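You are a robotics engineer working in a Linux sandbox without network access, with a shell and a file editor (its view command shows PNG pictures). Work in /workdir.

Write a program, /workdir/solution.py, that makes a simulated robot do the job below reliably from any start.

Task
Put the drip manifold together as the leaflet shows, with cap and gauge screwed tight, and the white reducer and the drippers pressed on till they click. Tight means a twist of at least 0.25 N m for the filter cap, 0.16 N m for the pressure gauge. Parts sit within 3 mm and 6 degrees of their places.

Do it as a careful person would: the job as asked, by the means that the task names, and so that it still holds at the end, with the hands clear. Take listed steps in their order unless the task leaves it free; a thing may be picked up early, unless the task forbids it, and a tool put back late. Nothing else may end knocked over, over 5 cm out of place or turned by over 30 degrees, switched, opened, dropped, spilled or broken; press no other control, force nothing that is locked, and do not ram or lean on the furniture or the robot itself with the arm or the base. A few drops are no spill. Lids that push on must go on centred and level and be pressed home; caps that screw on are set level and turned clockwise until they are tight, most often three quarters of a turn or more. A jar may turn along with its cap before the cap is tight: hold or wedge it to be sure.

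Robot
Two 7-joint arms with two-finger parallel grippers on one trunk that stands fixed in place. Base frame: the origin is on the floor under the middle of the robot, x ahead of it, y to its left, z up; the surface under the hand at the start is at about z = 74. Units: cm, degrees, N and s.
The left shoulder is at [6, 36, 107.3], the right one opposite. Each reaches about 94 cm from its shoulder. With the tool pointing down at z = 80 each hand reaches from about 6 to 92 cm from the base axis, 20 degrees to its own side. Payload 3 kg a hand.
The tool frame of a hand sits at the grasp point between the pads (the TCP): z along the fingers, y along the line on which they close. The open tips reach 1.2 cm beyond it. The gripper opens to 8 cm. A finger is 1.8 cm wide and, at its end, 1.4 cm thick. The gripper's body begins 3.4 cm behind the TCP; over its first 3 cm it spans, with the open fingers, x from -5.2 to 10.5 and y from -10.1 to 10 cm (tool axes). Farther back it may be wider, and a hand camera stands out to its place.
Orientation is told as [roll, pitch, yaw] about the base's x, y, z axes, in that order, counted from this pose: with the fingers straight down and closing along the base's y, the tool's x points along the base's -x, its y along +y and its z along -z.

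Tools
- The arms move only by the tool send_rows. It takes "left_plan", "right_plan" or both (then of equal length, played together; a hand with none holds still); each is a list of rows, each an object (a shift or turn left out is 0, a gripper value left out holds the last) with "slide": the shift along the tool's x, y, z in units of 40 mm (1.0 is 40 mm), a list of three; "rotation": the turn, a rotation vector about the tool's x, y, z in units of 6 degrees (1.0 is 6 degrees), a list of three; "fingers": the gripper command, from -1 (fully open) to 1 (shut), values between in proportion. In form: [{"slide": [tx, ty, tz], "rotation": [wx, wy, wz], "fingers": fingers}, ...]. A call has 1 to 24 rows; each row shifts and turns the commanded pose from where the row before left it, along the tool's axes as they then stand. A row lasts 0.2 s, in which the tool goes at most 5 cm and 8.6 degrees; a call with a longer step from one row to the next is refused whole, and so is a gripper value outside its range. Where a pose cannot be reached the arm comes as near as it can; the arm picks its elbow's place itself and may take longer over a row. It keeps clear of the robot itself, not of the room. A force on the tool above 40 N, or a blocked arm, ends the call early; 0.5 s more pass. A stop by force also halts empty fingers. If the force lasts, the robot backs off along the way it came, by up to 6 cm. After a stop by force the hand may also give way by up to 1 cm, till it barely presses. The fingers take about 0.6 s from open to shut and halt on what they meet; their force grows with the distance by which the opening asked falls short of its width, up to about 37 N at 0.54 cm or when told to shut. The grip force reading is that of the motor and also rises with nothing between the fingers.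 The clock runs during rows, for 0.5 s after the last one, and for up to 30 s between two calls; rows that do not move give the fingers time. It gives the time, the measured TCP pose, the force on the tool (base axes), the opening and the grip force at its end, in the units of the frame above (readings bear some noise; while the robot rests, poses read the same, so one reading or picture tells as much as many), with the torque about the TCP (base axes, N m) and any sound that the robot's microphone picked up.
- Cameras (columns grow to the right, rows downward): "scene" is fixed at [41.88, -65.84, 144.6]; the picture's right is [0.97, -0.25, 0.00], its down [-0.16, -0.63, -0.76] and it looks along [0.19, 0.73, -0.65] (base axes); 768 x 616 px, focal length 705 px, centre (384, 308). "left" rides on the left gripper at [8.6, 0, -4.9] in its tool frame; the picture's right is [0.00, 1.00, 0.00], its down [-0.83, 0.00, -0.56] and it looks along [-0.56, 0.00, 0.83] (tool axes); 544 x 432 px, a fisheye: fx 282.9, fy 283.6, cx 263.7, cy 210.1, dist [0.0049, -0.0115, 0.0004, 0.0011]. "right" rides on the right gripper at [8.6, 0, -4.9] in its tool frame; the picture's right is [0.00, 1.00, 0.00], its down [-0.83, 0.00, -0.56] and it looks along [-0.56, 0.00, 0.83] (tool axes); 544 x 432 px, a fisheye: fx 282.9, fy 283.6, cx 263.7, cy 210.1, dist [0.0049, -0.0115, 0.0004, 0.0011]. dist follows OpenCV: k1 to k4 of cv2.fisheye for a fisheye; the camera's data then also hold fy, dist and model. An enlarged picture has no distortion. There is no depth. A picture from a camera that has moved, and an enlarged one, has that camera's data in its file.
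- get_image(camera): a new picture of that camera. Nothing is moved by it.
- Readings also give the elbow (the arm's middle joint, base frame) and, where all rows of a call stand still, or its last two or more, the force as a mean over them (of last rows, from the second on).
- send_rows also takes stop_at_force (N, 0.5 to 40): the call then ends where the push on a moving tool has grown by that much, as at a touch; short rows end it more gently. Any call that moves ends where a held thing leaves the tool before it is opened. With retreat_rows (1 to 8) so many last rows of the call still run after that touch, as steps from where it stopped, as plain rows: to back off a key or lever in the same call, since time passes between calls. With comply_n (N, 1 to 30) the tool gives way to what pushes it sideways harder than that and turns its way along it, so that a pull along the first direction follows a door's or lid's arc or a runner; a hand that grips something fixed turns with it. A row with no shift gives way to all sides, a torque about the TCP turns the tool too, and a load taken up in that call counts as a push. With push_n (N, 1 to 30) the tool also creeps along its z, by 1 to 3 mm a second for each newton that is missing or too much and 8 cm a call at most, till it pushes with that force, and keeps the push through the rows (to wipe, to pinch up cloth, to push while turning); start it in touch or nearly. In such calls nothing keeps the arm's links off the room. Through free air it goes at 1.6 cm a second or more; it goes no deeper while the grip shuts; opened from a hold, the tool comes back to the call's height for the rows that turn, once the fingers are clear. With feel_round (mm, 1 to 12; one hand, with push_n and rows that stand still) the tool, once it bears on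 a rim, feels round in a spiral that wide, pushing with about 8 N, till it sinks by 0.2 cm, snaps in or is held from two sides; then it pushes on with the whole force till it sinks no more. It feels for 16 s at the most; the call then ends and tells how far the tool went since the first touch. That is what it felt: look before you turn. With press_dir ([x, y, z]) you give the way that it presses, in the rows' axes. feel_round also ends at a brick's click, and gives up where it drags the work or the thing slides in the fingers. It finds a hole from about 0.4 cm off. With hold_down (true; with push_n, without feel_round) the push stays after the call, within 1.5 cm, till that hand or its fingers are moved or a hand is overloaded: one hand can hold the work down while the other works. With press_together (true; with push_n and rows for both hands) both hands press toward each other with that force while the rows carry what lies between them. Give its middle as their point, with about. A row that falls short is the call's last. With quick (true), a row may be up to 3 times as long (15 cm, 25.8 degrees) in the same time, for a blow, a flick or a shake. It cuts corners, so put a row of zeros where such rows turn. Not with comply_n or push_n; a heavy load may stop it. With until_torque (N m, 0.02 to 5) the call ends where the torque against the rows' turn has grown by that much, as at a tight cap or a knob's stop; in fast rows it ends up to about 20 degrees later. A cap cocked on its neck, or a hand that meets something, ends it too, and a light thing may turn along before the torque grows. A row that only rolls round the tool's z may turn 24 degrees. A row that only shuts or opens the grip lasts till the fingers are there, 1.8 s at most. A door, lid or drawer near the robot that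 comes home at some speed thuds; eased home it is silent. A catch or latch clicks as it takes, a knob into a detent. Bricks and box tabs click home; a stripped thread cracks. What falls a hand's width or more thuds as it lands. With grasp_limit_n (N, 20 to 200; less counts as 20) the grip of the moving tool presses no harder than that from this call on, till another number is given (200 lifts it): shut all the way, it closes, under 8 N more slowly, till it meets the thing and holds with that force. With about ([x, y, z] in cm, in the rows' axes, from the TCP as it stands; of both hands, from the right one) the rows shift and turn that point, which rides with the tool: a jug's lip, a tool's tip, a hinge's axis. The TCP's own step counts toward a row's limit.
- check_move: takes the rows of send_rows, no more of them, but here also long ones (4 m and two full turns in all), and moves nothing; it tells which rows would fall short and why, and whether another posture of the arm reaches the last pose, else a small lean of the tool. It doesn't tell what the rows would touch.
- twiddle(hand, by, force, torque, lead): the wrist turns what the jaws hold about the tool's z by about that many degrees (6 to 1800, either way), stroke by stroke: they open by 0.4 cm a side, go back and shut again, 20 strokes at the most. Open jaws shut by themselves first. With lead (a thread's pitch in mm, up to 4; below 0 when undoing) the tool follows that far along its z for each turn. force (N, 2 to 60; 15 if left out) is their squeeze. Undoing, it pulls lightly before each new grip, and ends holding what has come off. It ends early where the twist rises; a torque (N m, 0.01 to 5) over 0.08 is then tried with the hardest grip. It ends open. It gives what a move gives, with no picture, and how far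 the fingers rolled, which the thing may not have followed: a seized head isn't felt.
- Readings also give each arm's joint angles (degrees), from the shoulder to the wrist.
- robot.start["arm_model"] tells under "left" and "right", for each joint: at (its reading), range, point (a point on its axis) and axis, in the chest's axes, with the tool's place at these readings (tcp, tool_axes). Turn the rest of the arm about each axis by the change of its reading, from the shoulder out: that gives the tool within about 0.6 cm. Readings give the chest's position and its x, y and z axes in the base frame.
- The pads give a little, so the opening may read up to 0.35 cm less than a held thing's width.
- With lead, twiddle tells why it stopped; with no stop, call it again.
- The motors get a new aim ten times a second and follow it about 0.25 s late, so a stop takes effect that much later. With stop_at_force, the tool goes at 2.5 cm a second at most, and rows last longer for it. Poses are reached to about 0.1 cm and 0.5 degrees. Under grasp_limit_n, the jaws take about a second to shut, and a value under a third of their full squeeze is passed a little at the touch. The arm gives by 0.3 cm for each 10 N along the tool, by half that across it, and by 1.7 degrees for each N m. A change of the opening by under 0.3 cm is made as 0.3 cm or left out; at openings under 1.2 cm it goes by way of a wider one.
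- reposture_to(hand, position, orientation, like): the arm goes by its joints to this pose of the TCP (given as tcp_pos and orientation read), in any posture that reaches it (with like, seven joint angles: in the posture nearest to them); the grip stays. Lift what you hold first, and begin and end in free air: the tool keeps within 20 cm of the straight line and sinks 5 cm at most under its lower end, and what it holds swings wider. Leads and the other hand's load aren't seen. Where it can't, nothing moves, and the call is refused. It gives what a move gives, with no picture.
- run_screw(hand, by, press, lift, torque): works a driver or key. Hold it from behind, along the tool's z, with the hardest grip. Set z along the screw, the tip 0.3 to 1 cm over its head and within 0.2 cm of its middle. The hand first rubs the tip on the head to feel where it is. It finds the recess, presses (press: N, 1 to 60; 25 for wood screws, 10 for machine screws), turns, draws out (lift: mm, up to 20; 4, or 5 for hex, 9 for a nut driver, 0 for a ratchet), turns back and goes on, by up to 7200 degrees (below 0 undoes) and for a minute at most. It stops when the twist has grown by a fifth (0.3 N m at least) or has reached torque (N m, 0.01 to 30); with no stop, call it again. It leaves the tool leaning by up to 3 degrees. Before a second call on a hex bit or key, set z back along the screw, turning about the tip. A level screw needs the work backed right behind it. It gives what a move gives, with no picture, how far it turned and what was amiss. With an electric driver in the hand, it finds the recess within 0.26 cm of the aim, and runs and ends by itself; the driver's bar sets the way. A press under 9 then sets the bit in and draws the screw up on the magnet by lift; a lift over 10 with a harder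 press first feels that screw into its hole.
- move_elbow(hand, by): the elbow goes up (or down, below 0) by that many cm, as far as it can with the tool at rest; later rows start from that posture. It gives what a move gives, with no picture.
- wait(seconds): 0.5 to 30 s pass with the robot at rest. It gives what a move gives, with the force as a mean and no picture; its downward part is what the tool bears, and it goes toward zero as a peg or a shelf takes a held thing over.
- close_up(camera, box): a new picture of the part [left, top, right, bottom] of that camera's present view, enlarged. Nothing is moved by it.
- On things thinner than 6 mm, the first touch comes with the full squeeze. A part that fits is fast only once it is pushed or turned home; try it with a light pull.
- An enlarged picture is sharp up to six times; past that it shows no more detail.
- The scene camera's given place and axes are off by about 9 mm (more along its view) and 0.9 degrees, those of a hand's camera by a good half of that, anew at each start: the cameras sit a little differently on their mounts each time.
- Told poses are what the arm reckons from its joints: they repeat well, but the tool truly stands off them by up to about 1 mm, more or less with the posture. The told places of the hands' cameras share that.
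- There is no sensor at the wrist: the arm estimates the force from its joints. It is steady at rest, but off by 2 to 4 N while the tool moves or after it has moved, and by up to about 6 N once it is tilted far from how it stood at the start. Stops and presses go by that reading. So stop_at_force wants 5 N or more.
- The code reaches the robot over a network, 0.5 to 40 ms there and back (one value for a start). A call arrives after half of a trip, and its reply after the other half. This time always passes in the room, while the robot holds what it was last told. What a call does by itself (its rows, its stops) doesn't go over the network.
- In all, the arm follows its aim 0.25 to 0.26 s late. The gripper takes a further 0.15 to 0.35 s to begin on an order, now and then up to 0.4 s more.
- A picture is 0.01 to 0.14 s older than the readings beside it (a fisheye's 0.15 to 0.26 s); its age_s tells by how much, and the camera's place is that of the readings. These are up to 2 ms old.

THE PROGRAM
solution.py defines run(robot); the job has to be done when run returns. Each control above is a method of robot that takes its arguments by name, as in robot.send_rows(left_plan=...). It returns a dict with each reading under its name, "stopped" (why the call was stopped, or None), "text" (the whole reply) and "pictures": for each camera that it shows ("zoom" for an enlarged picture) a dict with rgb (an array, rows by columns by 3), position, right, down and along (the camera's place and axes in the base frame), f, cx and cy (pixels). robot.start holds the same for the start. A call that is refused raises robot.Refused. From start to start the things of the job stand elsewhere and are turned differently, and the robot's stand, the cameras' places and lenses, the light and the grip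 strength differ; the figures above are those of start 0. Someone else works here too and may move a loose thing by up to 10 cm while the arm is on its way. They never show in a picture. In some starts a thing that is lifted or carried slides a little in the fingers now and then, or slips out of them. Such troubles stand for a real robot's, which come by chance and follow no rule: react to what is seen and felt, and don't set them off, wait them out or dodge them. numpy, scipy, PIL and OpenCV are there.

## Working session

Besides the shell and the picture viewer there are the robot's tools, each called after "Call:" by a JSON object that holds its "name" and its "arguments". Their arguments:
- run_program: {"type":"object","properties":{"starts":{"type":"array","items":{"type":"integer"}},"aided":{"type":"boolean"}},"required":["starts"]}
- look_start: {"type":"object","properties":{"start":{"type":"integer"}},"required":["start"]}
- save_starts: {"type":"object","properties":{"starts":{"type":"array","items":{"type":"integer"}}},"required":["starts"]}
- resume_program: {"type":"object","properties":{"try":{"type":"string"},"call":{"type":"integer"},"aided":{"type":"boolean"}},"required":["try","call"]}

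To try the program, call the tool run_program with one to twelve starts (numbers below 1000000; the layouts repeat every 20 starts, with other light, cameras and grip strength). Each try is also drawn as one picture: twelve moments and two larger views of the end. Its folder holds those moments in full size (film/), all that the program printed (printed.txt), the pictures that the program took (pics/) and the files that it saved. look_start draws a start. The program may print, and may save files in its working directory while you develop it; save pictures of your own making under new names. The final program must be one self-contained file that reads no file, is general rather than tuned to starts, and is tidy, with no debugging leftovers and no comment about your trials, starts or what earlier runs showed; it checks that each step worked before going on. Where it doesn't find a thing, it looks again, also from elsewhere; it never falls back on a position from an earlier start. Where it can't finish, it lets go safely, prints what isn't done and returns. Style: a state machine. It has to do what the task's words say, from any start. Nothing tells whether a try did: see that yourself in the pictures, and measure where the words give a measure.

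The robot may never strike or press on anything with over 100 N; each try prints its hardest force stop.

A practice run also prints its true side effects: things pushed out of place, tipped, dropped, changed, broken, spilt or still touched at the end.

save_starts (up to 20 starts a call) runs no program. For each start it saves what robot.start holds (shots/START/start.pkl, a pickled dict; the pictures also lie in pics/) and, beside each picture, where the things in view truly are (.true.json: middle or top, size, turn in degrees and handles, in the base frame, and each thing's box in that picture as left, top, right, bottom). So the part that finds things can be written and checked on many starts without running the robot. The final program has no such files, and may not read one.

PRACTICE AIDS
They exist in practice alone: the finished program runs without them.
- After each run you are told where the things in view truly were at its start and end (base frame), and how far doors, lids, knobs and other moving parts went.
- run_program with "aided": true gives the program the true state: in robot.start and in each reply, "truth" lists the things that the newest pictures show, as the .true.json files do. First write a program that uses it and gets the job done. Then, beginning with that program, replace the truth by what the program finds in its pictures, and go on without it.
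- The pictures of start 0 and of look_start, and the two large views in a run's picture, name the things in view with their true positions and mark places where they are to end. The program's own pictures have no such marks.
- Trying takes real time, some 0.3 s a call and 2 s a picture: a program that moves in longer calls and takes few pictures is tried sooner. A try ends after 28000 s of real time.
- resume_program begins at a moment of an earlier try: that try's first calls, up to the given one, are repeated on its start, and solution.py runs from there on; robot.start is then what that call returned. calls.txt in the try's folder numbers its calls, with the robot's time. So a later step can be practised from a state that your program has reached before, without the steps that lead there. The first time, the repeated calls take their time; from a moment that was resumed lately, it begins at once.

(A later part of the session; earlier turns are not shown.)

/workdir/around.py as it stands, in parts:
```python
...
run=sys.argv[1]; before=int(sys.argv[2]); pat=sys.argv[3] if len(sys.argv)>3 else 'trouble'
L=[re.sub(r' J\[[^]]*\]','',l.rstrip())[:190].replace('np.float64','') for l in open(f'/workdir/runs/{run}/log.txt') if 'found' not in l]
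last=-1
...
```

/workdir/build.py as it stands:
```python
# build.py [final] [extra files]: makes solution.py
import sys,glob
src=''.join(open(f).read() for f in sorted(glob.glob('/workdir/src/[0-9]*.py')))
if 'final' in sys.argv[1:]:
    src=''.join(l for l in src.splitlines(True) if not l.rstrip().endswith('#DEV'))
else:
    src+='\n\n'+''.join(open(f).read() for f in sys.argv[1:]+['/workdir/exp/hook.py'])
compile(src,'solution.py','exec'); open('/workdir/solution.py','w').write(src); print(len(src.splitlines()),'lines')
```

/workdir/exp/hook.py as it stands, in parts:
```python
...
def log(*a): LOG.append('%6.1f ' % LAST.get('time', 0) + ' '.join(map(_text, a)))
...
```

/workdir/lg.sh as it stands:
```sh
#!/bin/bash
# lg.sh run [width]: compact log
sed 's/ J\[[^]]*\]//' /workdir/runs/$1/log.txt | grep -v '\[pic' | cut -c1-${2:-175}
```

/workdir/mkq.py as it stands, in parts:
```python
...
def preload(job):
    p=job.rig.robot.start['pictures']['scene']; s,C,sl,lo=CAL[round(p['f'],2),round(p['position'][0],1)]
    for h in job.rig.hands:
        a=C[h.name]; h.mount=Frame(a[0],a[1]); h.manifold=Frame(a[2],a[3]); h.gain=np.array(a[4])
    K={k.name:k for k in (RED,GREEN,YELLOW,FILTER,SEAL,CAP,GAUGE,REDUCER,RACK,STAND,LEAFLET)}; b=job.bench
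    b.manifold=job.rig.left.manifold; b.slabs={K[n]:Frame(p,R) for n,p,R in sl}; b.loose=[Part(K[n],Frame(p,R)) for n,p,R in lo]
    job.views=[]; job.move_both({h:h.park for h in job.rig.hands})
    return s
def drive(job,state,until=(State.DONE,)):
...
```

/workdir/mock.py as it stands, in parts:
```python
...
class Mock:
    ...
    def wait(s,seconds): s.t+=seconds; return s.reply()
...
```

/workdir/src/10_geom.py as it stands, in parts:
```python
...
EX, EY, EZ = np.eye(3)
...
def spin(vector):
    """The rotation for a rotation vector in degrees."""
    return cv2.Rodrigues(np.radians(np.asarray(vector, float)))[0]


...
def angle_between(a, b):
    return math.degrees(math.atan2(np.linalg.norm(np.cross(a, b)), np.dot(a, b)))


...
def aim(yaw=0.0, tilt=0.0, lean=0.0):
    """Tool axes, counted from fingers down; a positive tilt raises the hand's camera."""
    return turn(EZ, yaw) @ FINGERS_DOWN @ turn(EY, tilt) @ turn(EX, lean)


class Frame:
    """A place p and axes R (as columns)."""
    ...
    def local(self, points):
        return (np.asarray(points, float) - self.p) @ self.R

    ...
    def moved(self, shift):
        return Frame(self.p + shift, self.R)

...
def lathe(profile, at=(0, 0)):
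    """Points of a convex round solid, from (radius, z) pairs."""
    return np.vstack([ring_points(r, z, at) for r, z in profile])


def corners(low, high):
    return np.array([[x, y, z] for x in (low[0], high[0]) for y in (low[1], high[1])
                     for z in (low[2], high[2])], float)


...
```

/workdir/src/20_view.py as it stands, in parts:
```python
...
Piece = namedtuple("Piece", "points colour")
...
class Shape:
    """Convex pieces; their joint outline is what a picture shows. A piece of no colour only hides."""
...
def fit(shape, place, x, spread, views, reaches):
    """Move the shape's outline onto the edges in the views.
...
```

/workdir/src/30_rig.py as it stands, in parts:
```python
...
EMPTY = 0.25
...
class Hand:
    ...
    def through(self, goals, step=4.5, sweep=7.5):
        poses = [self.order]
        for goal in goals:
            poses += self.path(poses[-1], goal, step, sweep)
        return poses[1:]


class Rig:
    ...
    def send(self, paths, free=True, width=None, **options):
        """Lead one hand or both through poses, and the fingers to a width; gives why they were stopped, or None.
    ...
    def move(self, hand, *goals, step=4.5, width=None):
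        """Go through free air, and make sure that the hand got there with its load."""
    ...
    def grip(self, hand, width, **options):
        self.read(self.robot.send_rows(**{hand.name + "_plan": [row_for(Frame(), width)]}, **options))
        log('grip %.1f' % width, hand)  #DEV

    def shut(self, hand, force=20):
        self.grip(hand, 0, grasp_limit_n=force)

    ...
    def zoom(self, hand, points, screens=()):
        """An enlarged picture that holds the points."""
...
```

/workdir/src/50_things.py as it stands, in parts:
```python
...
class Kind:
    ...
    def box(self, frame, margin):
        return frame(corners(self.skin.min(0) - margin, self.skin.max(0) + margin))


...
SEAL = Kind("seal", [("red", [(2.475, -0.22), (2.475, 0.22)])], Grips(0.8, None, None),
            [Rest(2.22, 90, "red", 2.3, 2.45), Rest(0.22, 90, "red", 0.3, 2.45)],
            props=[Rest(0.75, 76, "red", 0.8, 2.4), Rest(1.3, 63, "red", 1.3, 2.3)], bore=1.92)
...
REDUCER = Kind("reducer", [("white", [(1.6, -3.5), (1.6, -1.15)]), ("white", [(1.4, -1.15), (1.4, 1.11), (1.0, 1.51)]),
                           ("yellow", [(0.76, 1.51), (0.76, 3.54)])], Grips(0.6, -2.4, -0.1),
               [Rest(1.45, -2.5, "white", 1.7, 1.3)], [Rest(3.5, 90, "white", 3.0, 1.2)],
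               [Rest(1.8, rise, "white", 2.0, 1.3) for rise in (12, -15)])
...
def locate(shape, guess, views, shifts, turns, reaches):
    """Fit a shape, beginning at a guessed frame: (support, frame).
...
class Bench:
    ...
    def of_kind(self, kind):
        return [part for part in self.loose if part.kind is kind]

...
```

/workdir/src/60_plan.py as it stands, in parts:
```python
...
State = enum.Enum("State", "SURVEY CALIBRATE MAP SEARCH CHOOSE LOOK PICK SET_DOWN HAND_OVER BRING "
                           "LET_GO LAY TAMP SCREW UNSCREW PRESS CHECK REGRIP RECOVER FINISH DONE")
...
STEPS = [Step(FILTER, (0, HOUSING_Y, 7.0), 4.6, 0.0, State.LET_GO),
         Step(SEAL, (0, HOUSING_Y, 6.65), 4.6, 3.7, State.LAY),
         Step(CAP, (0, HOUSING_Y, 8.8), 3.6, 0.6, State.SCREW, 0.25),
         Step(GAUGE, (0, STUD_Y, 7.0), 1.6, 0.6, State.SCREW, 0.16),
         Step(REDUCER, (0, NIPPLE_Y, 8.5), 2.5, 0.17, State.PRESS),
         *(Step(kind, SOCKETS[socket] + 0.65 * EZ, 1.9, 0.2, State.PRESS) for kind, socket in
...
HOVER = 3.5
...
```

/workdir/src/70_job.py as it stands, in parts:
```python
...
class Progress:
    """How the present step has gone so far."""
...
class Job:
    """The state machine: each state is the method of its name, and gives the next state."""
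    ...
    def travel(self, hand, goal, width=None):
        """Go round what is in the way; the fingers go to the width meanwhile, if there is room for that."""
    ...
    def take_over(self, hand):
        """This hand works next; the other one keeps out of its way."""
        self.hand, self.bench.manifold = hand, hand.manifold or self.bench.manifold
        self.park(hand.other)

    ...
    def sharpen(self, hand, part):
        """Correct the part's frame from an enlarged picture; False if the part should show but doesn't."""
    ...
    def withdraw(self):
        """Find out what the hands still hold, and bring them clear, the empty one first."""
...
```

```bash
cd /workdir && for s in 105 107 110 115; do echo "## $s"; ./lg.sh 026_start$s 150 | sed 's/np.float64//g; s/[()]//g' | awk '/== (HAND_OVER|BRING)/{st=$3" "$4} /in hand fits/{$1="";$2="";$3="";$4=""; f=$0} /in hand [0-9]/{print st, $0, f} /by taker/{print st,$0} /bears at|check/{print "        ",$0}' | cut -c1-170; done | head -230
```

```text
## 105
BRING filter  155.2 in hand 0.92 [0.01 0.01 0.31] turn 0.7 [-0.01  0.01  3.05] [-0.01 -0.   -1.  ]     [0.89, 0.46, 0.9, 0.38, 0.9]
          161.9 bears at -0.00
          165.9 check 1.03 [ 0.04 -0.    0.02] lean 0.1
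BRING seal  328.5 in hand 1.03 [-0.1   0.   -0.05] turn 0.9 [-0.09 -2.13  0.93] [-0.    0.02 -1.  ]     [1.0, 1.0, 1.0, 1.0]
          331.9 bears at 3.71
          337.0 check 1.03 [ 0.08 -0.02  0.11] lean 1.2
BRING cap  355.9 in hand 0.94 [ 0.01 -0.    0.06] turn 1.2 [ 0.02 -0.    0.81] [ 0.02  0.   -1.  ]     [0.91, 0.91, 0.93, 0.91, 0.91]
          361.5 bears at 0.66
          423.3 check 1.00 [-0.02  0.05  0.07] lean 0.1
BRING gauge  450.8 in hand 0.96 [ 0.52  0.   -0.16] turn 3.6 [0.85 0.01 0.92] [-0.21  0.   -0.98]     [0.93, 0.52, 0.93, 0.94, 0.73, 0.66, 0.94, n
          456.2 bears at 0.88
          677.5 check 0.98 [-0.06  0.06  0.  ] lean 1.0
HAND_OVER reducer  857.5 in hand 0.91 [-0.08  0.03 -0.04] turn 1.5 [-2.46  0.03 -0.03] [-1.    0.01  0.05]     [0.88, 0.18, 0.33, 0.49, 0.13]
HAND_OVER reducer  863.5 by taker 0.68 [ 0.36 -0.09  0.24] turn 0.5
BRING reducer  883.7 in hand 0.77 [-0.12 -0.    0.17] turn 0.7 [-0.12 -0.    0.78] [-0.01  0.   -1.  ]     [0.74, 0.58, 0.75, 0.65]
          888.9 bears at 0.03
          896.7 check 0.81 [0.   0.02 0.  ] lean 2.7
HAND_OVER red  920.5 in hand 0.92 [-0.65 -0.    0.69] turn 24.7 [-2.36 -0.    1.08] [-0.91 -0.    0.41]     [0.82, 0.92, 0.17, 0.83, 0.53]
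HAND_OVER red  926.9 by taker 0.23 [-0.28  0.08 -0.14] turn 1.9
HAND_OVER red  926.9 in hand 1.03 [ 0.01 -0.01 -0.01] turn 0.6 [-2.35 -0.01  1.07] [-0.92 -0.    0.4 ]     [1.0, 0.77, 1.0, 1.0, 0.16]
HAND_OVER red  926.9 by taker 0.22 [-0.28  0.09 -0.15] turn 1.8
HAND_OVER red  926.9 in hand 1.03 [-0. -0. -0.] turn 0.1 [-2.36 -0.01  1.07] [-0.92 -0.    0.4 ]     [1.0, 0.77, 1.0, 1.0, 0.8]
HAND_OVER red  926.9 by taker 0.24 [-0.29  0.09 -0.16] turn 1.8
HAND_OVER red  926.9 in hand 1.03 [-0.  0.  0.] turn 0.1 [-2.36 -0.01  1.08] [-0.92  0.    0.4 ]     [1.0, 0.77, 1.0, 1.0, 0.79]
HAND_OVER red  947.4 in hand 0.74 [-0.01 -0.   -0.01] turn 0.2 [-2.36 -0.01  1.07] [-0.92 -0.    0.4 ]     [0.71, 0.67, 0.71, 0.71, 0.64]
HAND_OVER red  953.6 by taker 0.25 [-0.21  0.05 -0.2 ] turn 1.5
HAND_OVER red  953.6 in hand 1.03 [ 0.01 -0.   -0.  ] turn 0.3 [-2.36 -0.01  1.07] [-0.92  0.    0.4 ]     [1.0, 0.69, 1.0, 1.0, 1.0]
HAND_OVER red  953.6 by taker 0.28 [-0.22  0.09 -0.25] turn 1.8
HAND_OVER red  953.6 in hand 1.03 [0. 0. 0.] turn 0.1 [-2.36 -0.01  1.07] [-0.92  0.    0.4 ]     [1.0, 0.72, 1.0, 1.0, 0.79]
HAND_OVER red  953.6 by taker 0.25 [-0.22  0.08 -0.23] turn 1.4
HAND_OVER red  953.6 in hand 1.00 [-1.27  0.    0.75] turn 18.2 [-3.63 -0.    1.82] [-1.   -0.    0.09]     [0.92, 0.69, 1.0, 1.0, 0.8]
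HAND_OVER red  974.1 in hand 1.03 [0.03 0.   0.01] turn 0.1 [-3.6   0.    1.84] [-1.   -0.    0.09]     [1.0, 0.53, 0.53, 0.15, 1.0]
HAND_OVER red  980.1 by taker 0.19 [-0.14 -0.04 -0.31] turn 0.9
HAND_OVER red  980.1 in hand 1.03 [-0.13  0.    0.09] turn 1.2 [-3.75  0.    1.92] [-1.   -0.    0.07]     [1.0, 0.53, 0.53, 0.2, 0.94]
HAND_OVER red  980.1 by taker 0.20 [-0.15 -0.03 -0.29] turn 1.5
HAND_OVER red  980.1 in hand 1.03 [-0.1   0.    0.06] turn 0.8 [-3.78  0.    1.93] [-1.   -0.    0.07]     [1.0, 0.53, 0.56, 0.22, 1.0]
HAND_OVER red  980.1 by taker 0.17 [-0.16 -0.03 -0.31] turn 1.3
HAND_OVER red  980.1 in hand 1.03 [-0.01  0.    0.01] turn 0.0 [-3.74  0.01  1.91] [-1.   -0.    0.07]     [1.0, 0.53, 0.5, 0.19, 0.94]
HAND_OVER red 1025.6 in hand 0.80 [-0.    0.02 -0.03] turn 1.0 [-1.62  0.02  0.34] [-1.    0.    0.01]     [0.77, 0.4, 0.16, 0.75, 0.53]
HAND_OVER red 1031.7 by taker 1.00 [-0.3  -0.07 -0.15] turn 0.8
BRING red 1051.4 in hand 1.03 [-0.07  0.    0.04] turn 0.2 [0.03 0.   0.75] [-0.13 -0.   -0.99]     [1.0, 1.0, 0.54, 1.0, 1.0]
         1056.8 bears at 0.14
         1064.2 check 1.03 [ 0.04  0.05 -0.01] lean 0.3
HAND_OVER red 1094.8 in hand 0.93 [-0.79 -0.    0.76] turn 23.1 [-2.51 -0.01  1.1 ] [-0.92 -0.01  0.38]     [0.85, 0.93, 0.19, 0.71, 0.53]
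HAND_OVER red 1101.0 by taker 0.49 [-0.27  0.2  -0.36] turn 1.9
BRING red 1121.3 in hand 0.78 [-0.53  0.01  0.99] turn 24.2 [-0.57  0.01  1.67] [-0.41 -0.01 -0.91]     [0.45, 0.78, 0.44, 0.45, 0.78]
         1127.5 bears at 0.20
         1135.5 check 0.99 [-0.01  0.01  0.08] lean 0.6
HAND_OVER green 1158.8 in hand 1.03 [ 0.04  0.01 -0.05] turn 0.9 [-1.65  0.01  0.29] [-1.    0.    0.01]     [1.0, 0.86, 0.2, 0.89, 1.0]
HAND_OVER green 1164.8 by taker 1.00 [-0.28 -0.01 -0.11] turn 0.9
BRING green 1182.3 in hand 1.03 [-0.01 -0.01  0.01] turn 0.9 [-0.03 -0.01  0.65] [ 0.01  0.01 -1.  ]     [1.0, 0.8, 0.82, 1.0, 1.0]
         1187.4 bears at 0.21
         1195.3 check 1.03 [ 0.04 -0.01  0.03] lean 0.4
HAND_OVER green 1224.2 in hand 1.03 [ 0.03  0.01 -0.05] turn 0.9 [-1.66  0.    0.29] [-1. -0.  0.]     [1.0, 0.88, 0.2, 0.91, 0.93]
HAND_OVER green 1230.2 by taker 1.00 [-0.3   0.02 -0.16] turn 1.0
BRING green 1249.7 in hand 0.99 [-0.09 -0.    0.06] turn 0.1 [-0.06 -0.    0.69] [ 0.  0. -1.]     [0.96, 0.96, 0.69, 0.96, 0.96]
         1254.8 bears at 0.16
         1262.7 check 1.03 [ 0.05  0.04 -0.  ] lean 0.5
HAND_OVER yellow 1320.2 in hand 0.67 [-1.09 -0.    0.99] turn 20.6 [-2.79 -0.    1.29] [-0.94 -0.    0.34]     [0.41, 0.67, 0.09, 0.67, 0.09]
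HAND_OVER yellow 1326.6 by taker 0.19 [-0.28  0.02 -0.17] turn 1.4
HAND_OVER yellow 1326.6 in hand 1.03 [ 0.03  0.   -0.01] turn 0.8 [-2.76  0.    1.28] [-0.94 -0.    0.33]     [1.0, 0.7, 1.0, 1.0, 0.53]
HAND_OVER yellow 1326.6 by taker 0.20 [-0.28  0.03 -0.17] turn 1.4
HAND_OVER yellow 1326.6 in hand 1.03 [ 0.02  0.01 -0.  ] turn 0.3 [-2.76  0.    1.28] [-0.94 -0.    0.33]     [1.0, 0.68, 1.0, 1.0, 0.53]
HAND_OVER yellow 1326.6 by taker 0.17 [-0.28  0.03 -0.15] turn 1.9
HAND_OVER yellow 1326.6 in hand 1.03 [ 0.02  0.   -0.01] turn 0.4 [-2.75  0.01  1.28] [-0.94 -0.    0.33]     [1.0, 0.68, 1.0, 1.0, 0.53]
HAND_OVER yellow 1349.4 in hand 1.03 [ 0.18 -0.01 -0.04] turn 4.9 [-2.58 -0.    1.25] [-0.97 -0.    0.25]     [1.0, 0.59, 0.69, 0.53, 0.53]
HAND_OVER yellow 1355.4 by taker 0.54 [-0.22  0.21 -0.4 ] turn 2.5
BRING yellow 1373.7 in hand 0.98 [-0.64  0.02  0.98] turn 16.2 [-0.51  0.02  1.64] [-0.41 -0.02 -0.91]     [0.95, 0.94, 0.42, 0.48, 0.96]
         1379.6 bears at 0.22
         1387.2 check 1.03 [ 0.02 -0.    0.06] lean 0.5
HAND_OVER yellow 1444.3 in hand 0.64 [-0.93 -0.    0.9 ] turn 21.6 [-2.65 -0.    1.17] [-0.93  0.    0.36]     [0.48, 0.64, 0.09, 0.51, 0.5]
HAND_OVER yellow 1450.6 by taker 0.55 [-0.31  0.23 -0.4 ] turn 2.0
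BRING yellow 1471.2 in hand 0.92 [-0.47  0.02  0.86] turn 22.1 [-0.46  0.02  1.56] [-0.38 -0.01 -0.93]     [0.89, 0.85, 0.25, 0.45, 0.84]
         1477.2 bears at 0.23
         1484.7 check 1.03 [-0.09 -0.    0.12] lean 2.4
## 107
BRING filter  130.4 in hand 0.98 [-0.    0.01 -0.  ] turn 0.6 [0.04 0.01 2.78] [-0.01 -0.   -1.  ]     [0.95, 0.39, 0.95, 0.42, 0.95]
          136.2 bears at -0.03
          140.2 check 1.03 [-0.02 -0.06  0.  ] lean 0.7
BRING seal  206.9 in hand 1.03 [-0.14  0.07  0.07] turn 0.5 [-0.1  -2.11  1.1 ] [ 0.01 -0.   -1.  ]     [1.0, 1.0, 1.0, 1.0]
          210.2 bears at 3.77
          215.1 check 1.03 [0.01 0.12 0.05] lean 1.6
BRING cap  233.7 in hand 1.02 [-0.04  0.01  0.04] turn 1.4 [0.16 0.01 0.72] [-0.25  0.   -0.97]     [0.99, 0.99, 0.54, 0.66, 0.99]
          239.0 bears at 0.64
          444.7 check 1.01 [-0.   -0.04  0.03] lean 0.1
BRING gauge  465.7 in hand 0.99 [-0.13  0.    0.14] turn 1.7 [-0.14  0.    1.04] [ 0.03 -0.   -1.  ]     [0.96, 0.25, 0.96, 0.96, 0.59, 0.96, 0.61, n
          470.1 bears at 0.52
          580.2 check 0.92 [-0.01  0.02 -0.  ] lean 1.2
HAND_OVER reducer  600.9 in hand 0.91 [ 0.01  0.01 -0.04] turn 2.3 [-2.39  0.01  0.14] [-1.    0.    0.04]     [0.88, 0.44, 0.26, 0.15, 0.26]
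HAND_OVER reducer  607.0 by taker 0.75 [0.01 0.08 0.03] turn 1.4
BRING reducer  625.5 in hand 0.78 [-0.06  0.01  0.1 ] turn 0.3 [-0.05  0.01  0.7 ] [ 0.01 -0.   -1.  ]     [0.75, 0.66, 0.48, 0.76, 0.63]
          630.8 bears at 0.11
          638.2 check 0.84 [-0.02  0.03 -0.06] lean 2.0
HAND_OVER red  666.7 in hand 0.69 [-0.62 -0.    0.6 ] turn 25.4 [-2.35 -0.    1.01] [-0.91 -0.    0.42]     [0.62, 0.12, 0.69, 0.14, 0.5]
HAND_OVER red  673.2 by taker 0.45 [ 0.07  0.16 -0.14] turn 0.7
BRING red  693.5 in hand 0.99 [-0.54  0.02  0.83] turn 22.9 [-0.51  0.02  1.48] [-0.39 -0.01 -0.92]     [0.96, 0.93, 0.4, 0.48, 0.89]
          699.4 bears at 0.16
          707.0 check 1.03 [-0.01  0.06  0.05] lean 0.2
HAND_OVER red  730.8 in hand 0.75 [-0.06  0.02 -0.06] turn 0.3 [-1.73  0.01  0.37] [-1.   -0.01 -0.01]     [0.72, 0.17, 0.12, 0.7, 0.5]
HAND_OVER red  736.8 by taker 0.99 [-0.03  0.13  0.03] turn 0.9
BRING red  756.6 in hand 0.91 [0.   0.01 0.06] turn 0.6 [-0.01  0.01  0.72] [ 0.01  0.   -1.  ]     [0.88, 0.88, 0.59, 0.88, 0.88]
          761.5 bears at 0.14
          768.6 check 1.03 [ 0.01  0.   -0.01] lean 0.6
HAND_OVER green  788.7 in hand 1.03 [-0.12  0.02  0.08] turn 0.0 [-1.85  0.01  0.44] [-1.   -0.   -0.01]     [1.0, 0.38, 0.81, 0.53, 0.86]
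HAND_OVER green  794.7 by taker 1.00 [ 0.02 -0.15 -0.07] turn 1.3
BRING green  811.9 in hand 0.89 [-0.2  -0.    0.17] turn 1.0 [-0.02 -0.    0.84] [-0.3   0.   -0.96]     [0.86, 0.8, 0.75, 0.78, 0.77]
          816.1 bears at 0.10
          823.2 check 1.03 [ 0.04 -0.05 -0.01] lean 0.4
HAND_OVER green  881.4 in hand 1.03 [-0.07  0.01  0.04] turn 0.3 [-1.8   0.01  0.52] [-1.    0.   -0.01]     [1.0, 0.42, 0.14, 0.9, 0.93]
HAND_OVER green  887.4 by taker 1.00 [-0.02  0.17 -0.06] turn 0.7
BRING green  904.5 in hand 0.98 [-0.11  0.01  0.05] turn 0.9 [-0.11  0.01  0.74] [-0.02 -0.01 -1.  ]     [0.95, 0.83, 0.64, 0.95, 0.81]
          909.5 bears at 0.12
          916.1 check 1.03 [0.04 0.04 0.01] lean 0.3
HAND_OVER yellow  980.6 in hand 0.47 [-0.82  0.02  0.21] turn 30.5 [-2.54  0.03  0.57] [-0.87  0.    0.5 ]     [0.44, 0.07, 0.09, 0.47, 0.06]
HAND_OVER yellow  990.8 by taker 0.51 [-0.05  0.39 -0.25] turn 1.3
HAND_OVER yellow 1019.8 in hand 0.50 [-0.65 -0.01  0.95] turn 18.3 [-3.19  0.02  1.52] [-0.98  0.    0.2 ]     [0.34, 0.25, 0.5, 0.38]
HAND_OVER yellow 1025.8 by taker 0.44 [ 0.04  0.06 -0.31] turn 6.1
HAND_OVER yellow 1052.0 in hand 0.70 [-0.1  -0.01 -0.01] turn 3.3 [-3.29  0.01  1.51] [-0.97 -0.    0.26]     [0.67, 0.5, 0.18, 0.62]
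HAND_OVER yellow 1058.2 by taker 0.43 [ 0.06  0.07 -0.38] turn 5.1
HAND_OVER yellow 1110.6 in hand 0.36 [ 0.01 -0.02 -0.02] turn 0.8 [-1.78 -0.02  0.36] [-1.   -0.   -0.02]     [0.33, 0.11, 0.07, 0.34, 0.22]
HAND_OVER yellow 1116.6 by taker 1.00 [-0.01  0.06  0.02] turn 1.7
BRING yellow 1136.1 in hand 1.02 [-0.12  0.01  0.12] turn 0.3 [-0.08  0.01  0.72] [ 0. -0. -1.]     [0.99, 0.99, 0.61, 0.99, 0.99]
         1141.3 bears at 0.17
         1148.1 check 1.03 [-0.    0.02 -0.  ] lean 0.3
HAND_OVER yellow 1208.3 in hand 0.62 [-0.63 -0.01  0.61] turn 25.7 [-2.32 -0.01  0.99] [-0.9  -0.    0.43]     [0.41, 0.58, 0.62, 0.09, 0.06]
HAND_OVER yellow 1214.7 by taker 0.51 [ 0.02  0.17 -0.14] turn 0.9
BRING yellow 1235.0 in hand 0.81 [-0.65  0.03  0.93] turn 25.7 [-0.7   0.03  1.58] [-0.44 -0.02 -0.9 ]     [0.57, 0.81, 0.35, 0.45, 0.78]
         1243.1 bears at 0.02
         1250.1 check 0.96 [-0.02  0.03  0.03] lean 0.5
## 110
BRING filter  127.2 in hand 1.00 [ 0.02 -0.01  0.  ] turn 0.4 [ 0.07 -0.01  2.74] [-0.01  0.   -1.  ]     [0.97, 0.4, 0.97, 0.37, 0.98]
          134.1 bears at -0.03
          138.1 check 1.03 [-0.01 -0.04 -0.01] lean 0.6
BRING seal  231.0 in hand 1.01 [-0.02 -0.04  0.02] turn 0.4 [-0.01 -2.12  1.03] [-0.01 -0.   -1.  ]     [0.98, 1.0, 0.98, 0.98, 1.0]
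          234.3 bears at 3.69
          239.4 check 1.03 [-0.03 -0.01  0.08] lean 1.0
BRING cap  258.2 in hand 0.95 [0.03 0.   0.  ] turn 1.8 [ 0.02 -0.    0.77] [ 0.03  0.01 -1.  ]     [0.92, 0.91, 0.92, 0.91, 0.92]
          263.6 bears at 0.64
          346.4 check 1.01 [ 0.05 -0.04  0.02] lean 0.2
BRING gauge  363.3 in hand 0.97 [-0.12 -0.01  0.17] turn 1.4 [-0.12 -0.01  1.14] [ 0.02 -0.   -1.  ]     [0.94, 0.33, 0.94, 0.94, 0.51, 0.94, 0.47, n
          367.8 bears at 0.44
          476.8 check 0.95 [-0.   -0.05  0.02] lean 0.6
HAND_OVER reducer  585.0 in hand 0.98 [ 0.32  0.   -0.17] turn 3.6 [-2.07  0.01  0.06] [-1.    0.    0.01]     [0.95, 0.42, 0.26, 0.27, 0.2]
HAND_OVER reducer  591.0 by taker 0.64 [ 0.   -0.05 -0.04] turn 0.2
BRING reducer  611.7 in hand 0.83 [-0.07 -0.02  0.11] turn 0.3 [-0.03 -0.02  0.76] [-0.  0. -1.]     [0.8, 0.52, 0.44, 0.81, 0.69]
          617.1 bears at 0.11
          623.4 check 0.84 [ 0.   -0.04 -0.01] lean 2.3
HAND_OVER red  649.0 in hand 0.86 [-0.04 -0.   -0.01] turn 0.6 [-1.74 -0.    0.5 ] [-1.    0.01  0.01]     [0.83, 0.86, 0.18, 0.71, 0.53]
HAND_OVER red  655.0 by taker 1.00 [ 0.02  0.16 -0.02] turn 0.5
BRING red  672.0 in hand 1.03 [-0.08  0.01  0.07] turn 0.4 [-0.03  0.01  0.8 ] [ 0.01 -0.   -1.  ]     [1.0, 1.0, 0.61, 1.0, 1.0]
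          676.3 bears at 0.13
          683.7 check 1.03 [-0.01  0.08 -0.04] lean 0.2
HAND_OVER red  747.3 in hand 0.99 [-0.1   0.01  0.05] turn 0.3 [-1.83  0.01  0.46] [-1.   -0.   -0.01]     [0.96, 0.86, 0.84, 0.56, 0.87]
HAND_OVER red  753.3 by taker 0.98 [ 0.01 -0.23 -0.07] turn 0.6
BRING red  771.0 in hand 1.03 [ 0.03 -0.01  0.  ] turn 1.0 [ 0.01 -0.01  0.7 ] [ 0.02 -0.   -1.  ]     [1.0, 1.0, 0.8, 1.0, 1.0]
          775.2 bears at 0.12
          781.4 check 1.03 [ 0.03 -0.08  0.04] lean 0.3
HAND_OVER green  803.2 in hand 1.03 [-0.13  0.01  0.01] turn 0.6 [-1.79  0.01  0.36] [-1.  0.  0.]     [1.0, 0.8, 0.79, 0.15, 0.87]
HAND_OVER green  809.2 by taker 1.00 [ 0.01 -0.07  0.01] turn 0.2
BRING green  828.9 in hand 1.03 [-0.06 -0.02  0.03] turn 0.2 [-0.06 -0.02  0.75] [ 0.    0.01 -1.  ]     [1.0, 1.0, 0.67, 1.0, 1.0]
          833.1 bears at 0.14
          840.0 check 1.03 [ 0.01 -0.09 -0.02] lean 0.4
HAND_OVER green  856.8 in hand 1.03 [-0.05 -0.01  0.04] turn 0.2 [-1.79 -0.01  0.47] [-1.  0. -0.]     [1.0, 0.93, 0.56, 0.84, 0.93]
HAND_OVER green  862.8 by taker 1.00 [ 0.    0.11 -0.03] turn 0.3
BRING green  879.7 in hand 1.00 [-0.11  0.01  0.06] turn 0.3 [-0.03  0.01  0.74] [-0. -0. -1.]     [0.97, 0.8, 0.64, 0.82, 0.84]
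          884.8 bears at 0.12
          892.6 check 1.03 [-0.    0.06 -0.05] lean 0.3
HAND_OVER yellow  914.7 in hand 0.86 [-0.05  0.01  0.01] turn 0.9 [-1.78  0.01  0.37] [-1.    0.    0.01]     [0.83, 0.86, 0.59, 0.8]
HAND_OVER yellow  920.7 by taker 0.99 [-0.01 -0.   -0.02] turn 0.2
BRING yellow  937.9 in hand 1.03 [-0.1  -0.02  0.09] turn 0.2 [-0.09 -0.02  0.78] [ 0.01 -0.   -1.  ]     [1.0, 1.0, 0.66, 1.0, 1.0]
          942.0 bears at 0.16
          948.1 check 1.03 [-0.02 -0.07  0.01] lean 0.1
HAND_OVER yellow 1002.4 in hand 1.00 [-0.8   0.01  0.71] turn 20.5 [-2.53  0.    1.19] [-0.94 -0.    0.35]     [0.7, 1.0, 1.0, 0.05, 0.53]
HAND_OVER yellow 1008.5 by taker 0.43 [ 0.08  0.18 -0.13] turn 3.4
BRING yellow 1026.8 in hand 0.67 [-0.46  0.02  0.89] turn 22.4 [-0.43  0.02  1.57] [-0.38 -0.01 -0.92]     [0.45, 0.66, 0.37, 0.4, 0.67]
         1031.6 bears at 0.12
         1037.7 check 0.92 [-0.05  0.03  0.07] lean 1.6
## 115
BRING filter   79.5 in hand 0.97 [ 0.02  0.01 -0.06] turn 0.5 [0.44 0.01 2.69] [-0.14 -0.01 -0.99]     [0.94, 0.54, 0.94, 0.41, 0.94]
           86.5 bears at 0.11
           90.9 check 1.03 [-0.01 -0.02 -0.05] lean 0.6
BRING seal  157.9 in hand 1.01 [-0.11  0.02 -0.01] turn 0.9 [-0.09 -2.13  0.98] [ 0.    0.01 -1.  ]     [0.98, 0.98, 0.98, 0.98]
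          161.3 bears at 3.70
          166.4 check 1.03 [-0.06  0.03  0.1 ] lean 0.3
BRING cap  183.6 in hand 0.89 [ 0.01 -0.01  0.03] turn 0.5 [ 0.09 -0.01  0.72] [-0.13 -0.01 -0.99]     [0.86, 0.5, 0.54, 0.81, 0.37]
          189.0 bears at 0.65
          310.4 check 0.99 [ 0.03 -0.04 -0.02] lean 0.6
BRING gauge  335.9 in hand 0.71 [-0.11 -0.01  0.15] turn 2.0 [-0.16 -0.    1.1 ] [ 0.03 -0.   -1.  ]     [0.68, 0.2, 0.68, 0.69, 0.5, 0.68, 0.47, np.
          340.6 bears at 0.52
          451.0 check 0.94 [-0.04  0.01 -0.04] lean 1.7
HAND_OVER reducer  561.3 in hand 0.95 [ 0.01  0.   -0.09] turn 3.3 [-2.28  0.01  0.09] [-1.    0.    0.02]     [0.92, 0.14, 0.15, 0.14, 0.07]
HAND_OVER reducer  567.4 by taker 0.65 [ 0.06 -0.05  0.  ] turn 0.4
BRING reducer  587.6 in hand 0.74 [-0.09 -0.01  0.12] turn 1.0 [-0.08 -0.01  0.72] [-0.01  0.01 -1.  ]     [0.71, 0.54, 0.45, 0.7, 0.69]
          592.7 bears at 0.07
          600.2 check 0.83 [-0.04  0.   -0.08] lean 2.4
HAND_OVER red  621.1 in hand 0.87 [-0.07  0.03 -0.05] turn 0.8 [-1.81  0.02  0.46] [-1.    0.01  0.01]     [0.84, 0.86, 0.79, 0.17, 0.8]
HAND_OVER red  627.2 by taker 1.00 [-0.04  0.07  0.03] turn 0.2
BRING red  644.3 in hand 1.03 [-0.11  0.01  0.1 ] turn 0.3 [0.02 0.01 0.79] [-0.15 -0.   -0.99]     [1.0, 1.0, 0.55, 1.0, 1.0]
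          649.5 bears at 0.14
          657.3 check 1.03 [ 0.03  0.06 -0.03] lean 0.3
HAND_OVER red  772.5 in hand 1.00 [-0.51 -0.    0.75] turn 29.9 [-2.22 -0.    1.17] [-0.87  0.    0.49]     [0.91, 0.85, 0.15, 1.0, 0.87]
HAND_OVER red  781.3 by taker 0.53 [0.01 0.21 0.08] turn 0.7
HAND_OVER red  810.4 in hand 0.95 [ 0.07 -0.01 -0.03] turn 0.1 [-2.15 -0.01  1.14] [-0.87  0.    0.49]     [0.92, 0.74, 0.86, 0.5]
HAND_OVER red  816.7 by taker 0.49 [0.03 0.05 0.  ] turn 2.2
BRING red  834.6 in hand 0.83 [-0.63  0.01  0.87] turn 28.2 [-0.64  0.01  1.56] [-0.47  0.   -0.88]     [0.44, 0.83, 0.31, 0.54, 0.83]
          841.9 bears at 0.11
          848.0 check 0.96 [0.04 0.02 0.02] lean 0.3
HAND_OVER green  929.9 in hand 1.03 [-0.03 -0.    0.08] turn 0.2 [-1.8  -0.    0.52] [-1.   -0.   -0.01]     [1.0, 1.0, 1.0, 0.16, 0.89]
HAND_OVER green  936.0 by taker 1.00 [-0.04  0.03  0.01] turn 0.2
BRING green  956.1 in hand 0.98 [-0.13  0.    0.13] turn 0.9 [-0.14  0.    0.88] [ 0.01 -0.   -1.  ]     [0.95, 0.85, 0.62, 0.95, 0.81]
          961.4 bears at 0.14
          969.5 check 1.03 [ 0.03  0.01 -0.02] lean 0.8
HAND_OVER green 1056.1 in hand 1.03 [-0.05  0.01  0.02] turn 0.2 [-1.82  0.    0.5 ] [-1.    0.   -0.01]     [1.0, 1.0, 0.17, 0.81, 0.95]
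HAND_OVER green 1062.2 by taker 1.00 [-0.04  0.14  0.  ] turn 0.6
BRING green 1081.9 in hand 0.96 [-0.14  0.01  0.12] turn 1.1 [-0.13  0.01  0.89] [-0.02  0.01 -1.  ]     [0.93, 0.86, 0.6, 0.84, 0.81]
         1086.7 bears at 0.13
         1093.0 check 1.03 [ 0.04  0.02 -0.04] lean 0.3
HAND_OVER yellow 1157.7 in hand 1.00 [-0.93 -0.02  0.95] turn 21.5 [-2.69 -0.01  1.31] [-0.93  0.    0.36]     [0.85, 1.0, 0.06, 0.92, 0.5]
HAND_OVER yellow 1163.9 by taker 0.46 [ 0.03  0.24 -0.13] turn 3.1
BRING yellow 1194.6 in hand 0.85 [-0.24 -0.01  1.02] turn 28.1 [-0.28 -0.01  1.72] [-0.47 -0.   -0.88]     [0.53, 0.85, 0.44, 0.4, 0.85]
         1201.6 bears at 0.10
         1208.2 check 1.03 [-0.    0.    0.04] lean 0.8
HAND_OVER yellow 1262.3 in hand 0.93 [-1.03 -0.01  0.94] turn 20.7 [-2.72 -0.01  1.26] [-0.94 -0.    0.35]     [0.86, 0.93, 0.92, 0.6, 0.5]
HAND_OVER yellow 1268.6 by taker 0.45 [ 0.01  0.2  -0.19] turn 3.8
BRING yellow 1289.3 in hand 0.68 [-0.57 -0.02  1.03] turn 23.0 [-0.53 -0.02  1.79] [-0.39  0.02 -0.92]     [0.49, 0.68, 0.37, 0.38, 0.68]
         1295.7 bears at 0.15
         1302.5 check 0.94 [-0.02 -0.04  0.11] lean 1.6
```

```bash
cd /workdir && cat > exp/q2.py <<'E'
RING = Shape([Piece(lathe([(2.475, -.22), (2.475, .22)]), 'red')])
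def inhand(rig, L):
    v = rig.zoom(L, L.pose(corners((-3.5, -3, -1), (3.5, 3, 3))))
    sy = (L.width + .03) / 4.95
    pl = lambda x, v: L.mount.local((RING.points * (1, sy, 1)) @ spin((x[3], x[4], 0)).T + x[:3])
    f = fit(RING, pl, (0, 0, 1.05, 0, 0), (.3, .1, .2, 10, 10), [v], (.5, .4, .3, .2, .1, .05))
    return f.x, round(f.support, 2)
def seal_trials(job, trials):
    rig, L = job.rig, job.rig.left
    part = job.bench.of_kind(SEAL)[0]; home = part.frame
    job.take_over(L)
    job.travel(L, Frame((*home.p[:2], 80.5), aim(0)), 6.95)
    job.sharpen(L, part); home = part.frame
    for z, end, step in trials:
        pose = Frame((*home.p[:2], z), aim(0))
        rig.move(L, pose.moved(0.6 * EZ)); rig.move(L, pose, step=0.5)
        rig.shut(L); w0, z0 = L.width, L.pose.p[2]
        n = math.ceil((end - z) / step)
        st = rig.send({L: [pose.moved((end - z) * (k + 1) / n * EZ) for k in range(n)] + [pose.moved((end - z) * EZ)] * 4}, free=False)
        rig.wait(0.7)
        good = 1.8 < L.width < 2.8
        x = inhand(rig, L) if good else ''
        log('TRIAL z %.2f (%.2f) end %.2f (%.2f) step %.2f w0 %.2f -> w %.2f' % (z, z0, end, L.pose.p[2], step, w0, L.width), x, (st or '')[28:70])
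        L.order = L.pose
        if good: rig.move(L, Frame((*home.p[:2], 77.68), aim(0)))
        rig.grip(L, 6.95)
        for _ in range(3):
            rig.move(L, Frame((*home.p[:2], 80.5), aim(0)))
            v = rig.zoom(L, SEAL.box(home, 1.5))
            s, fr = max((locate(SEAL.shape, home.moved(d * EZ), [v], 0.3 * np.eye(3), 6 * np.array([EX, EY]), (.5, .4, .3, .2, .1, .05)) for d in (0, 0.4)), key=lambda f: f[0])
            log('   back %.2f' % s, fr.p - home.p, 'lean %.1f' % angle_between(fr.axis, EZ))
            if s > 0.7 and np.linalg.norm((fr.p - home.p)[:2]) < 0.2 and angle_between(fr.axis, EZ) < 2.5 and fr.p[2] - home.p[2] < 0.2: break
            if s < 0.5: return
            for yaw in (-90, 0):
                rig.move(L, Frame((*home.p[:2], 80.5), aim(yaw))); rig.move(L, Frame((*home.p[:2], 77.0), aim(yaw)), step=1.5)
                rig.grip(L, 4.95); rig.grip(L, 6.95); rig.move(L, Frame((*home.p[:2], 80.5), aim(yaw)))
def reducer_trials(job, count):
    rig = job.rig
    job.steps = [s for s in STEPS if s.kind is REDUCER]; job.progress = Progress()
    for k in range(count):
        if drive(job, State.CHOOSE, (State.HAND_OVER, State.SET_DOWN)) is State.DONE: return
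        hand = job.hand; w = hand.width; down = hand.pose.moved(-HOVER * EZ)
        for j in range(4):
            rig.wait(0.6)
            log('TRIAL reducer', k, j, job.grasp.then.name, 'w %.2f -> %.2f' % (w, hand.width))
            if hand.width < EMPTY: break
            part, hand.load = hand.load or part, None
            rig.move(hand, down, step=1.2); rig.grip(hand, job.grasp.width)
            if j == 3: break
            rig.shut(hand); w = hand.width
            rig.send({hand: hand.through([down.moved(HOVER * EZ)], 1.2) + [down.moved(HOVER * EZ)] * 2})
        hand.load = None; job.bench.loose.append(job.grasp.part); rig.grip(hand, job.grasp.width); rig.move(hand, down.moved(5 * EZ))
        if k == 0 and job.grasp.then is State.SET_DOWN:
            drive(job, State.CHOOSE, (State.SET_DOWN, State.HAND_OVER)); drive(job, State.SET_DOWN, (State.CHOOSE,))
def run(robot):
    job = Job(robot); s = preload(job); job.early = []
    T = [(z, end, step) for z, end, step in ((77.02, 77.66, .33), (76.9, 77.66, .4), (76.8, 77.66, .44), (76.7, 77.7, .5), (76.8, 77.85, .55), (76.8, 77.66, .2), (76.6, 77.7, .6))]
    seal_trials(job, T + T)
    reducer_trials(job, 3)
    job.withdraw()
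E
python3 mkq.py exp/q2.py
```

```text
2128 lines
```

Call:
{"name": "run_program", "arguments": {"starts": [10,15,7,5]}}

```text
start 10: the program ran to its end; ended at 335 s after 252 calls; force stops 0; side effects: none; picture: runs/027_start10/film.png
truly, at the start (base frame, cm): mesh filter middle [58.3, 2.4, 77.0], turned 87.0 degrees; rubber seal middle [58.0, 37.2, 76.2], turned -90.0 degrees; filter cap middle [45.6, 33.7, 75.9], turned -139.0 degrees; pressure gauge middle [57.7, 21.1, 75.6], turned -39.0 degrees; pressure reducer middle [74.2, 40.6, 75.5], turned -111.0 degrees; dripper middle [49.8, 11.6, 75.0], turned 142.0 degrees; dripper middle [55.2, 10.5, 75.0], turned -5.0 degrees; dripper middle [76.2, 0.0, 75.0], turned 90.0 degrees; dripper middle [67.6, -27.3, 75.0], turned -117.0 degrees; dripper middle [73.4, -10.4, 75.0], turned 139.0 degrees; dripper middle [56.0, -29.4, 75.0], turned -155.0 degrees; leaflet middle [89.7, 13.2, 87.3], turned -87.0 degrees
truly, at the end (base frame, cm): mesh filter middle [58.3, 2.4, 77.0], turned 87.0 degrees; rubber seal middle [57.9, 37.3, 76.2], turned -75.0 degrees; filter cap middle [45.6, 33.7, 75.9], turned -139.0 degrees; pressure gauge middle [57.7, 21.1, 75.6], turned -39.0 degrees; pressure reducer middle [45.4, -1.3, 75.5], turned 91.0 degrees; dripper middle [49.8, 11.6, 75.0], turned 142.0 degrees; dripper middle [55.2, 10.5, 75.0], turned -5.0 degrees; dripper middle [76.2, 0.0, 75.0], turned 90.0 degrees; dripper middle [67.6, -27.3, 75.0], turned -117.0 degrees; dripper middle [73.4, -10.4, 75.0], turned 139.0 degrees; dripper middle [56.0, -29.4, 75.0], turned -155.0 degrees
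robot 335 s, real 753 s, cpu 7 s, 45 pics

start 15: the program ran to its end; ended at 344 s after 251 calls; force stops 0; side effects: none; picture: runs/027_start15/film.png
truly, at the start (base frame, cm): mesh filter middle [81.3, 28.2, 77.0], turned 34.0 degrees; rubber seal middle [68.0, 22.2, 76.2], turned -90.0 degrees; filter cap middle [82.6, 17.2, 75.9], turned 15.0 degrees; pressure gauge middle [63.0, -1.8, 75.6], turned -130.0 degrees; pressure reducer middle [76.9, 37.7, 75.5], turned 140.0 degrees; dripper middle [77.6, -41.7, 75.0], turned -127.0 degrees; dripper middle [62.1, -8.8, 75.0], turned -12.0 degrees; dripper middle [93.6, -42.4, 75.0], turned 112.0 degrees; dripper middle [66.4, -19.4, 75.0], turned 57.0 degrees; dripper middle [68.8, -36.2, 75.0], turned -27.0 degrees; dripper middle [54.4, -37.4, 75.0], turned -153.0 degrees
truly, at the end (base frame, cm): mesh filter middle [81.3, 28.2, 77.0], turned 34.0 degrees; rubber seal middle [68.1, 22.2, 76.2], turned -75.0 degrees; filter cap middle [82.6, 17.2, 75.9], turned 15.0 degrees; pressure gauge middle [63.0, -1.8, 75.6], turned -130.0 degrees; pressure reducer middle [54.1, 5.8, 75.5], turned 90.0 degrees; dripper middle [77.6, -41.7, 75.0], turned -127.0 degrees; dripper middle [62.1, -8.8, 75.0], turned -12.0 degrees; dripper middle [93.6, -42.4, 75.0], turned 112.0 degrees; dripper middle [66.4, -19.4, 75.0], turned 57.0 degrees; dripper middle [68.8, -36.2, 75.0], turned -27.0 degrees; dripper middle [54.4, -37.4, 75.0], turned -153.0 degrees
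robot 344 s, real 762 s, cpu 7 s, 45 pics

start 7: the program ran to its end; ended at 181 s after 112 calls; force stops 0; side effects: none; picture: runs/027_start7/film.png
truly, at the start (base frame, cm): mesh filter middle [54.3, 2.7, 77.0], turned -126.0 degrees; rubber seal middle [58.0, 22.2, 76.2], turned -90.0 degrees; filter cap middle [86.4, 20.2, 75.9], turned 73.0 degrees; pressure gauge middle [68.3, 16.9, 75.6], turned -2.0 degrees; pressure reducer middle [41.7, 25.1, 75.5], turned -91.0 degrees; dripper middle [76.4, -4.9, 75.0], turned 86.0 degrees; dripper middle [45.5, -9.6, 75.0], turned -22.0 degrees; dripper middle [71.7, -38.6, 75.0], turned -22.0 degrees; dripper middle [58.2, -35.1, 75.0], turned -33.0 degrees; dripper middle [74.8, -24.3, 75.0], turned -90.0 degrees; dripper middle [67.9, -23.0, 75.0], turned 45.0 degrees
truly, at the end (base frame, cm): mesh filter middle [54.3, 2.7, 77.0], turned -126.0 degrees; rubber seal middle [58.0, 24.2, 75.8], turned -89.0 degrees; filter cap middle [86.4, 20.2, 75.9], turned 73.0 degrees; pressure gauge middle [68.3, 16.9, 75.6], turned -2.0 degrees; pressure reducer middle [41.4, 25.2, 75.5], turned -91.0 degrees; dripper middle [76.4, -4.9, 75.0], turned 86.0 degrees; dripper middle [45.5, -9.6, 75.0], turned -22.0 degrees; dripper middle [71.7, -38.6, 75.0], turned -22.0 degrees; dripper middle [58.2, -35.1, 75.0], turned -33.0 degrees; dripper middle [74.8, -24.3, 75.0], turned -90.0 degrees; dripper middle [67.9, -23.0, 75.0], turned 45.0 degrees
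robot 181 s, real 361 s, cpu 4 s, 15 pics

start 5: the program crashed; ended at 210 s after 160 calls; force stops 0; side effects: dm reducer is still touched; picture: runs/027_start5/film.png
truly, at the start (base frame, cm): mesh filter middle [81.5, 36.7, 77.0], turned 148.0 degrees; rubber seal middle [68.0, 27.2, 76.2], turned -90.0 degrees; filter cap middle [57.2, 13.1, 75.9], turned -104.0 degrees; pressure gauge middle [70.2, -8.1, 75.6], turned -85.0 degrees; pressure reducer middle [81.8, 18.6, 75.5], turned -113.0 degrees; dripper middle [65.2, -2.4, 75.0], turned -10.0 degrees; dripper middle [51.9, -16.4, 75.0], turned -7.0 degrees; dripper middle [86.4, -12.3, 75.0], turned -175.0 degrees; dripper middle [60.1, 1.6, 75.0], turned 79.0 degrees; dripper middle [64.3, -21.5, 75.0], turned -124.0 degrees; dripper middle [82.3, -20.1, 75.0], turned 44.0 degrees
truly, at the end (base frame, cm): mesh filter middle [81.5, 36.7, 77.0], turned 148.0 degrees; rubber seal middle [68.0, 29.1, 75.8], turned -100.0 degrees; filter cap middle [57.2, 13.1, 75.9], turned -104.0 degrees; pressure gauge middle [70.2, -8.1, 75.6], turned -85.0 degrees; pressure reducer middle [82.0, 18.0, 75.9], turned -141.0 degrees; dripper middle [65.2, -2.4, 75.0], turned -10.0 degrees; dripper middle [51.9, -16.4, 75.0], turned -7.0 degrees; dripper middle [86.4, -12.3, 75.0], turned -175.0 degrees; dripper middle [60.1, 1.6, 75.0], turned 79.0 degrees; dripper middle [64.3, -21.5, 75.0], turned -124.0 degrees; dripper middle [82.3, -20.1, 75.0], turned 44.0 degrees; leaflet middle [100.7, 2.4, 87.3], turned -93.0 degrees
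robot 210 s, real 457 s, cpu 11 s, 32 pics
Traceback (most recent call last):
  File "solution.py", line 2126, in run
    try: _run(robot)
         ~~~~^^^^^^^
  File "solution.py", line 2083, in run
    reducer_trials(job, 3)
    ~~~~~~~~~~~~~~^^^^^^^^
  File "solution.py", line 2072, in reducer_trials
    rig.move(hand, down, step=1.2); rig.grip(hand, job.grasp.width)
    ~~~~~~~~^^^^^^^^^^^^^^^^^^^^^^
  File "solution.py", line 571, in move
    raise Trouble(stopped or "the %s arm fell short" % hand.name)
<run_path>.Trouble: the left arm fell short
```

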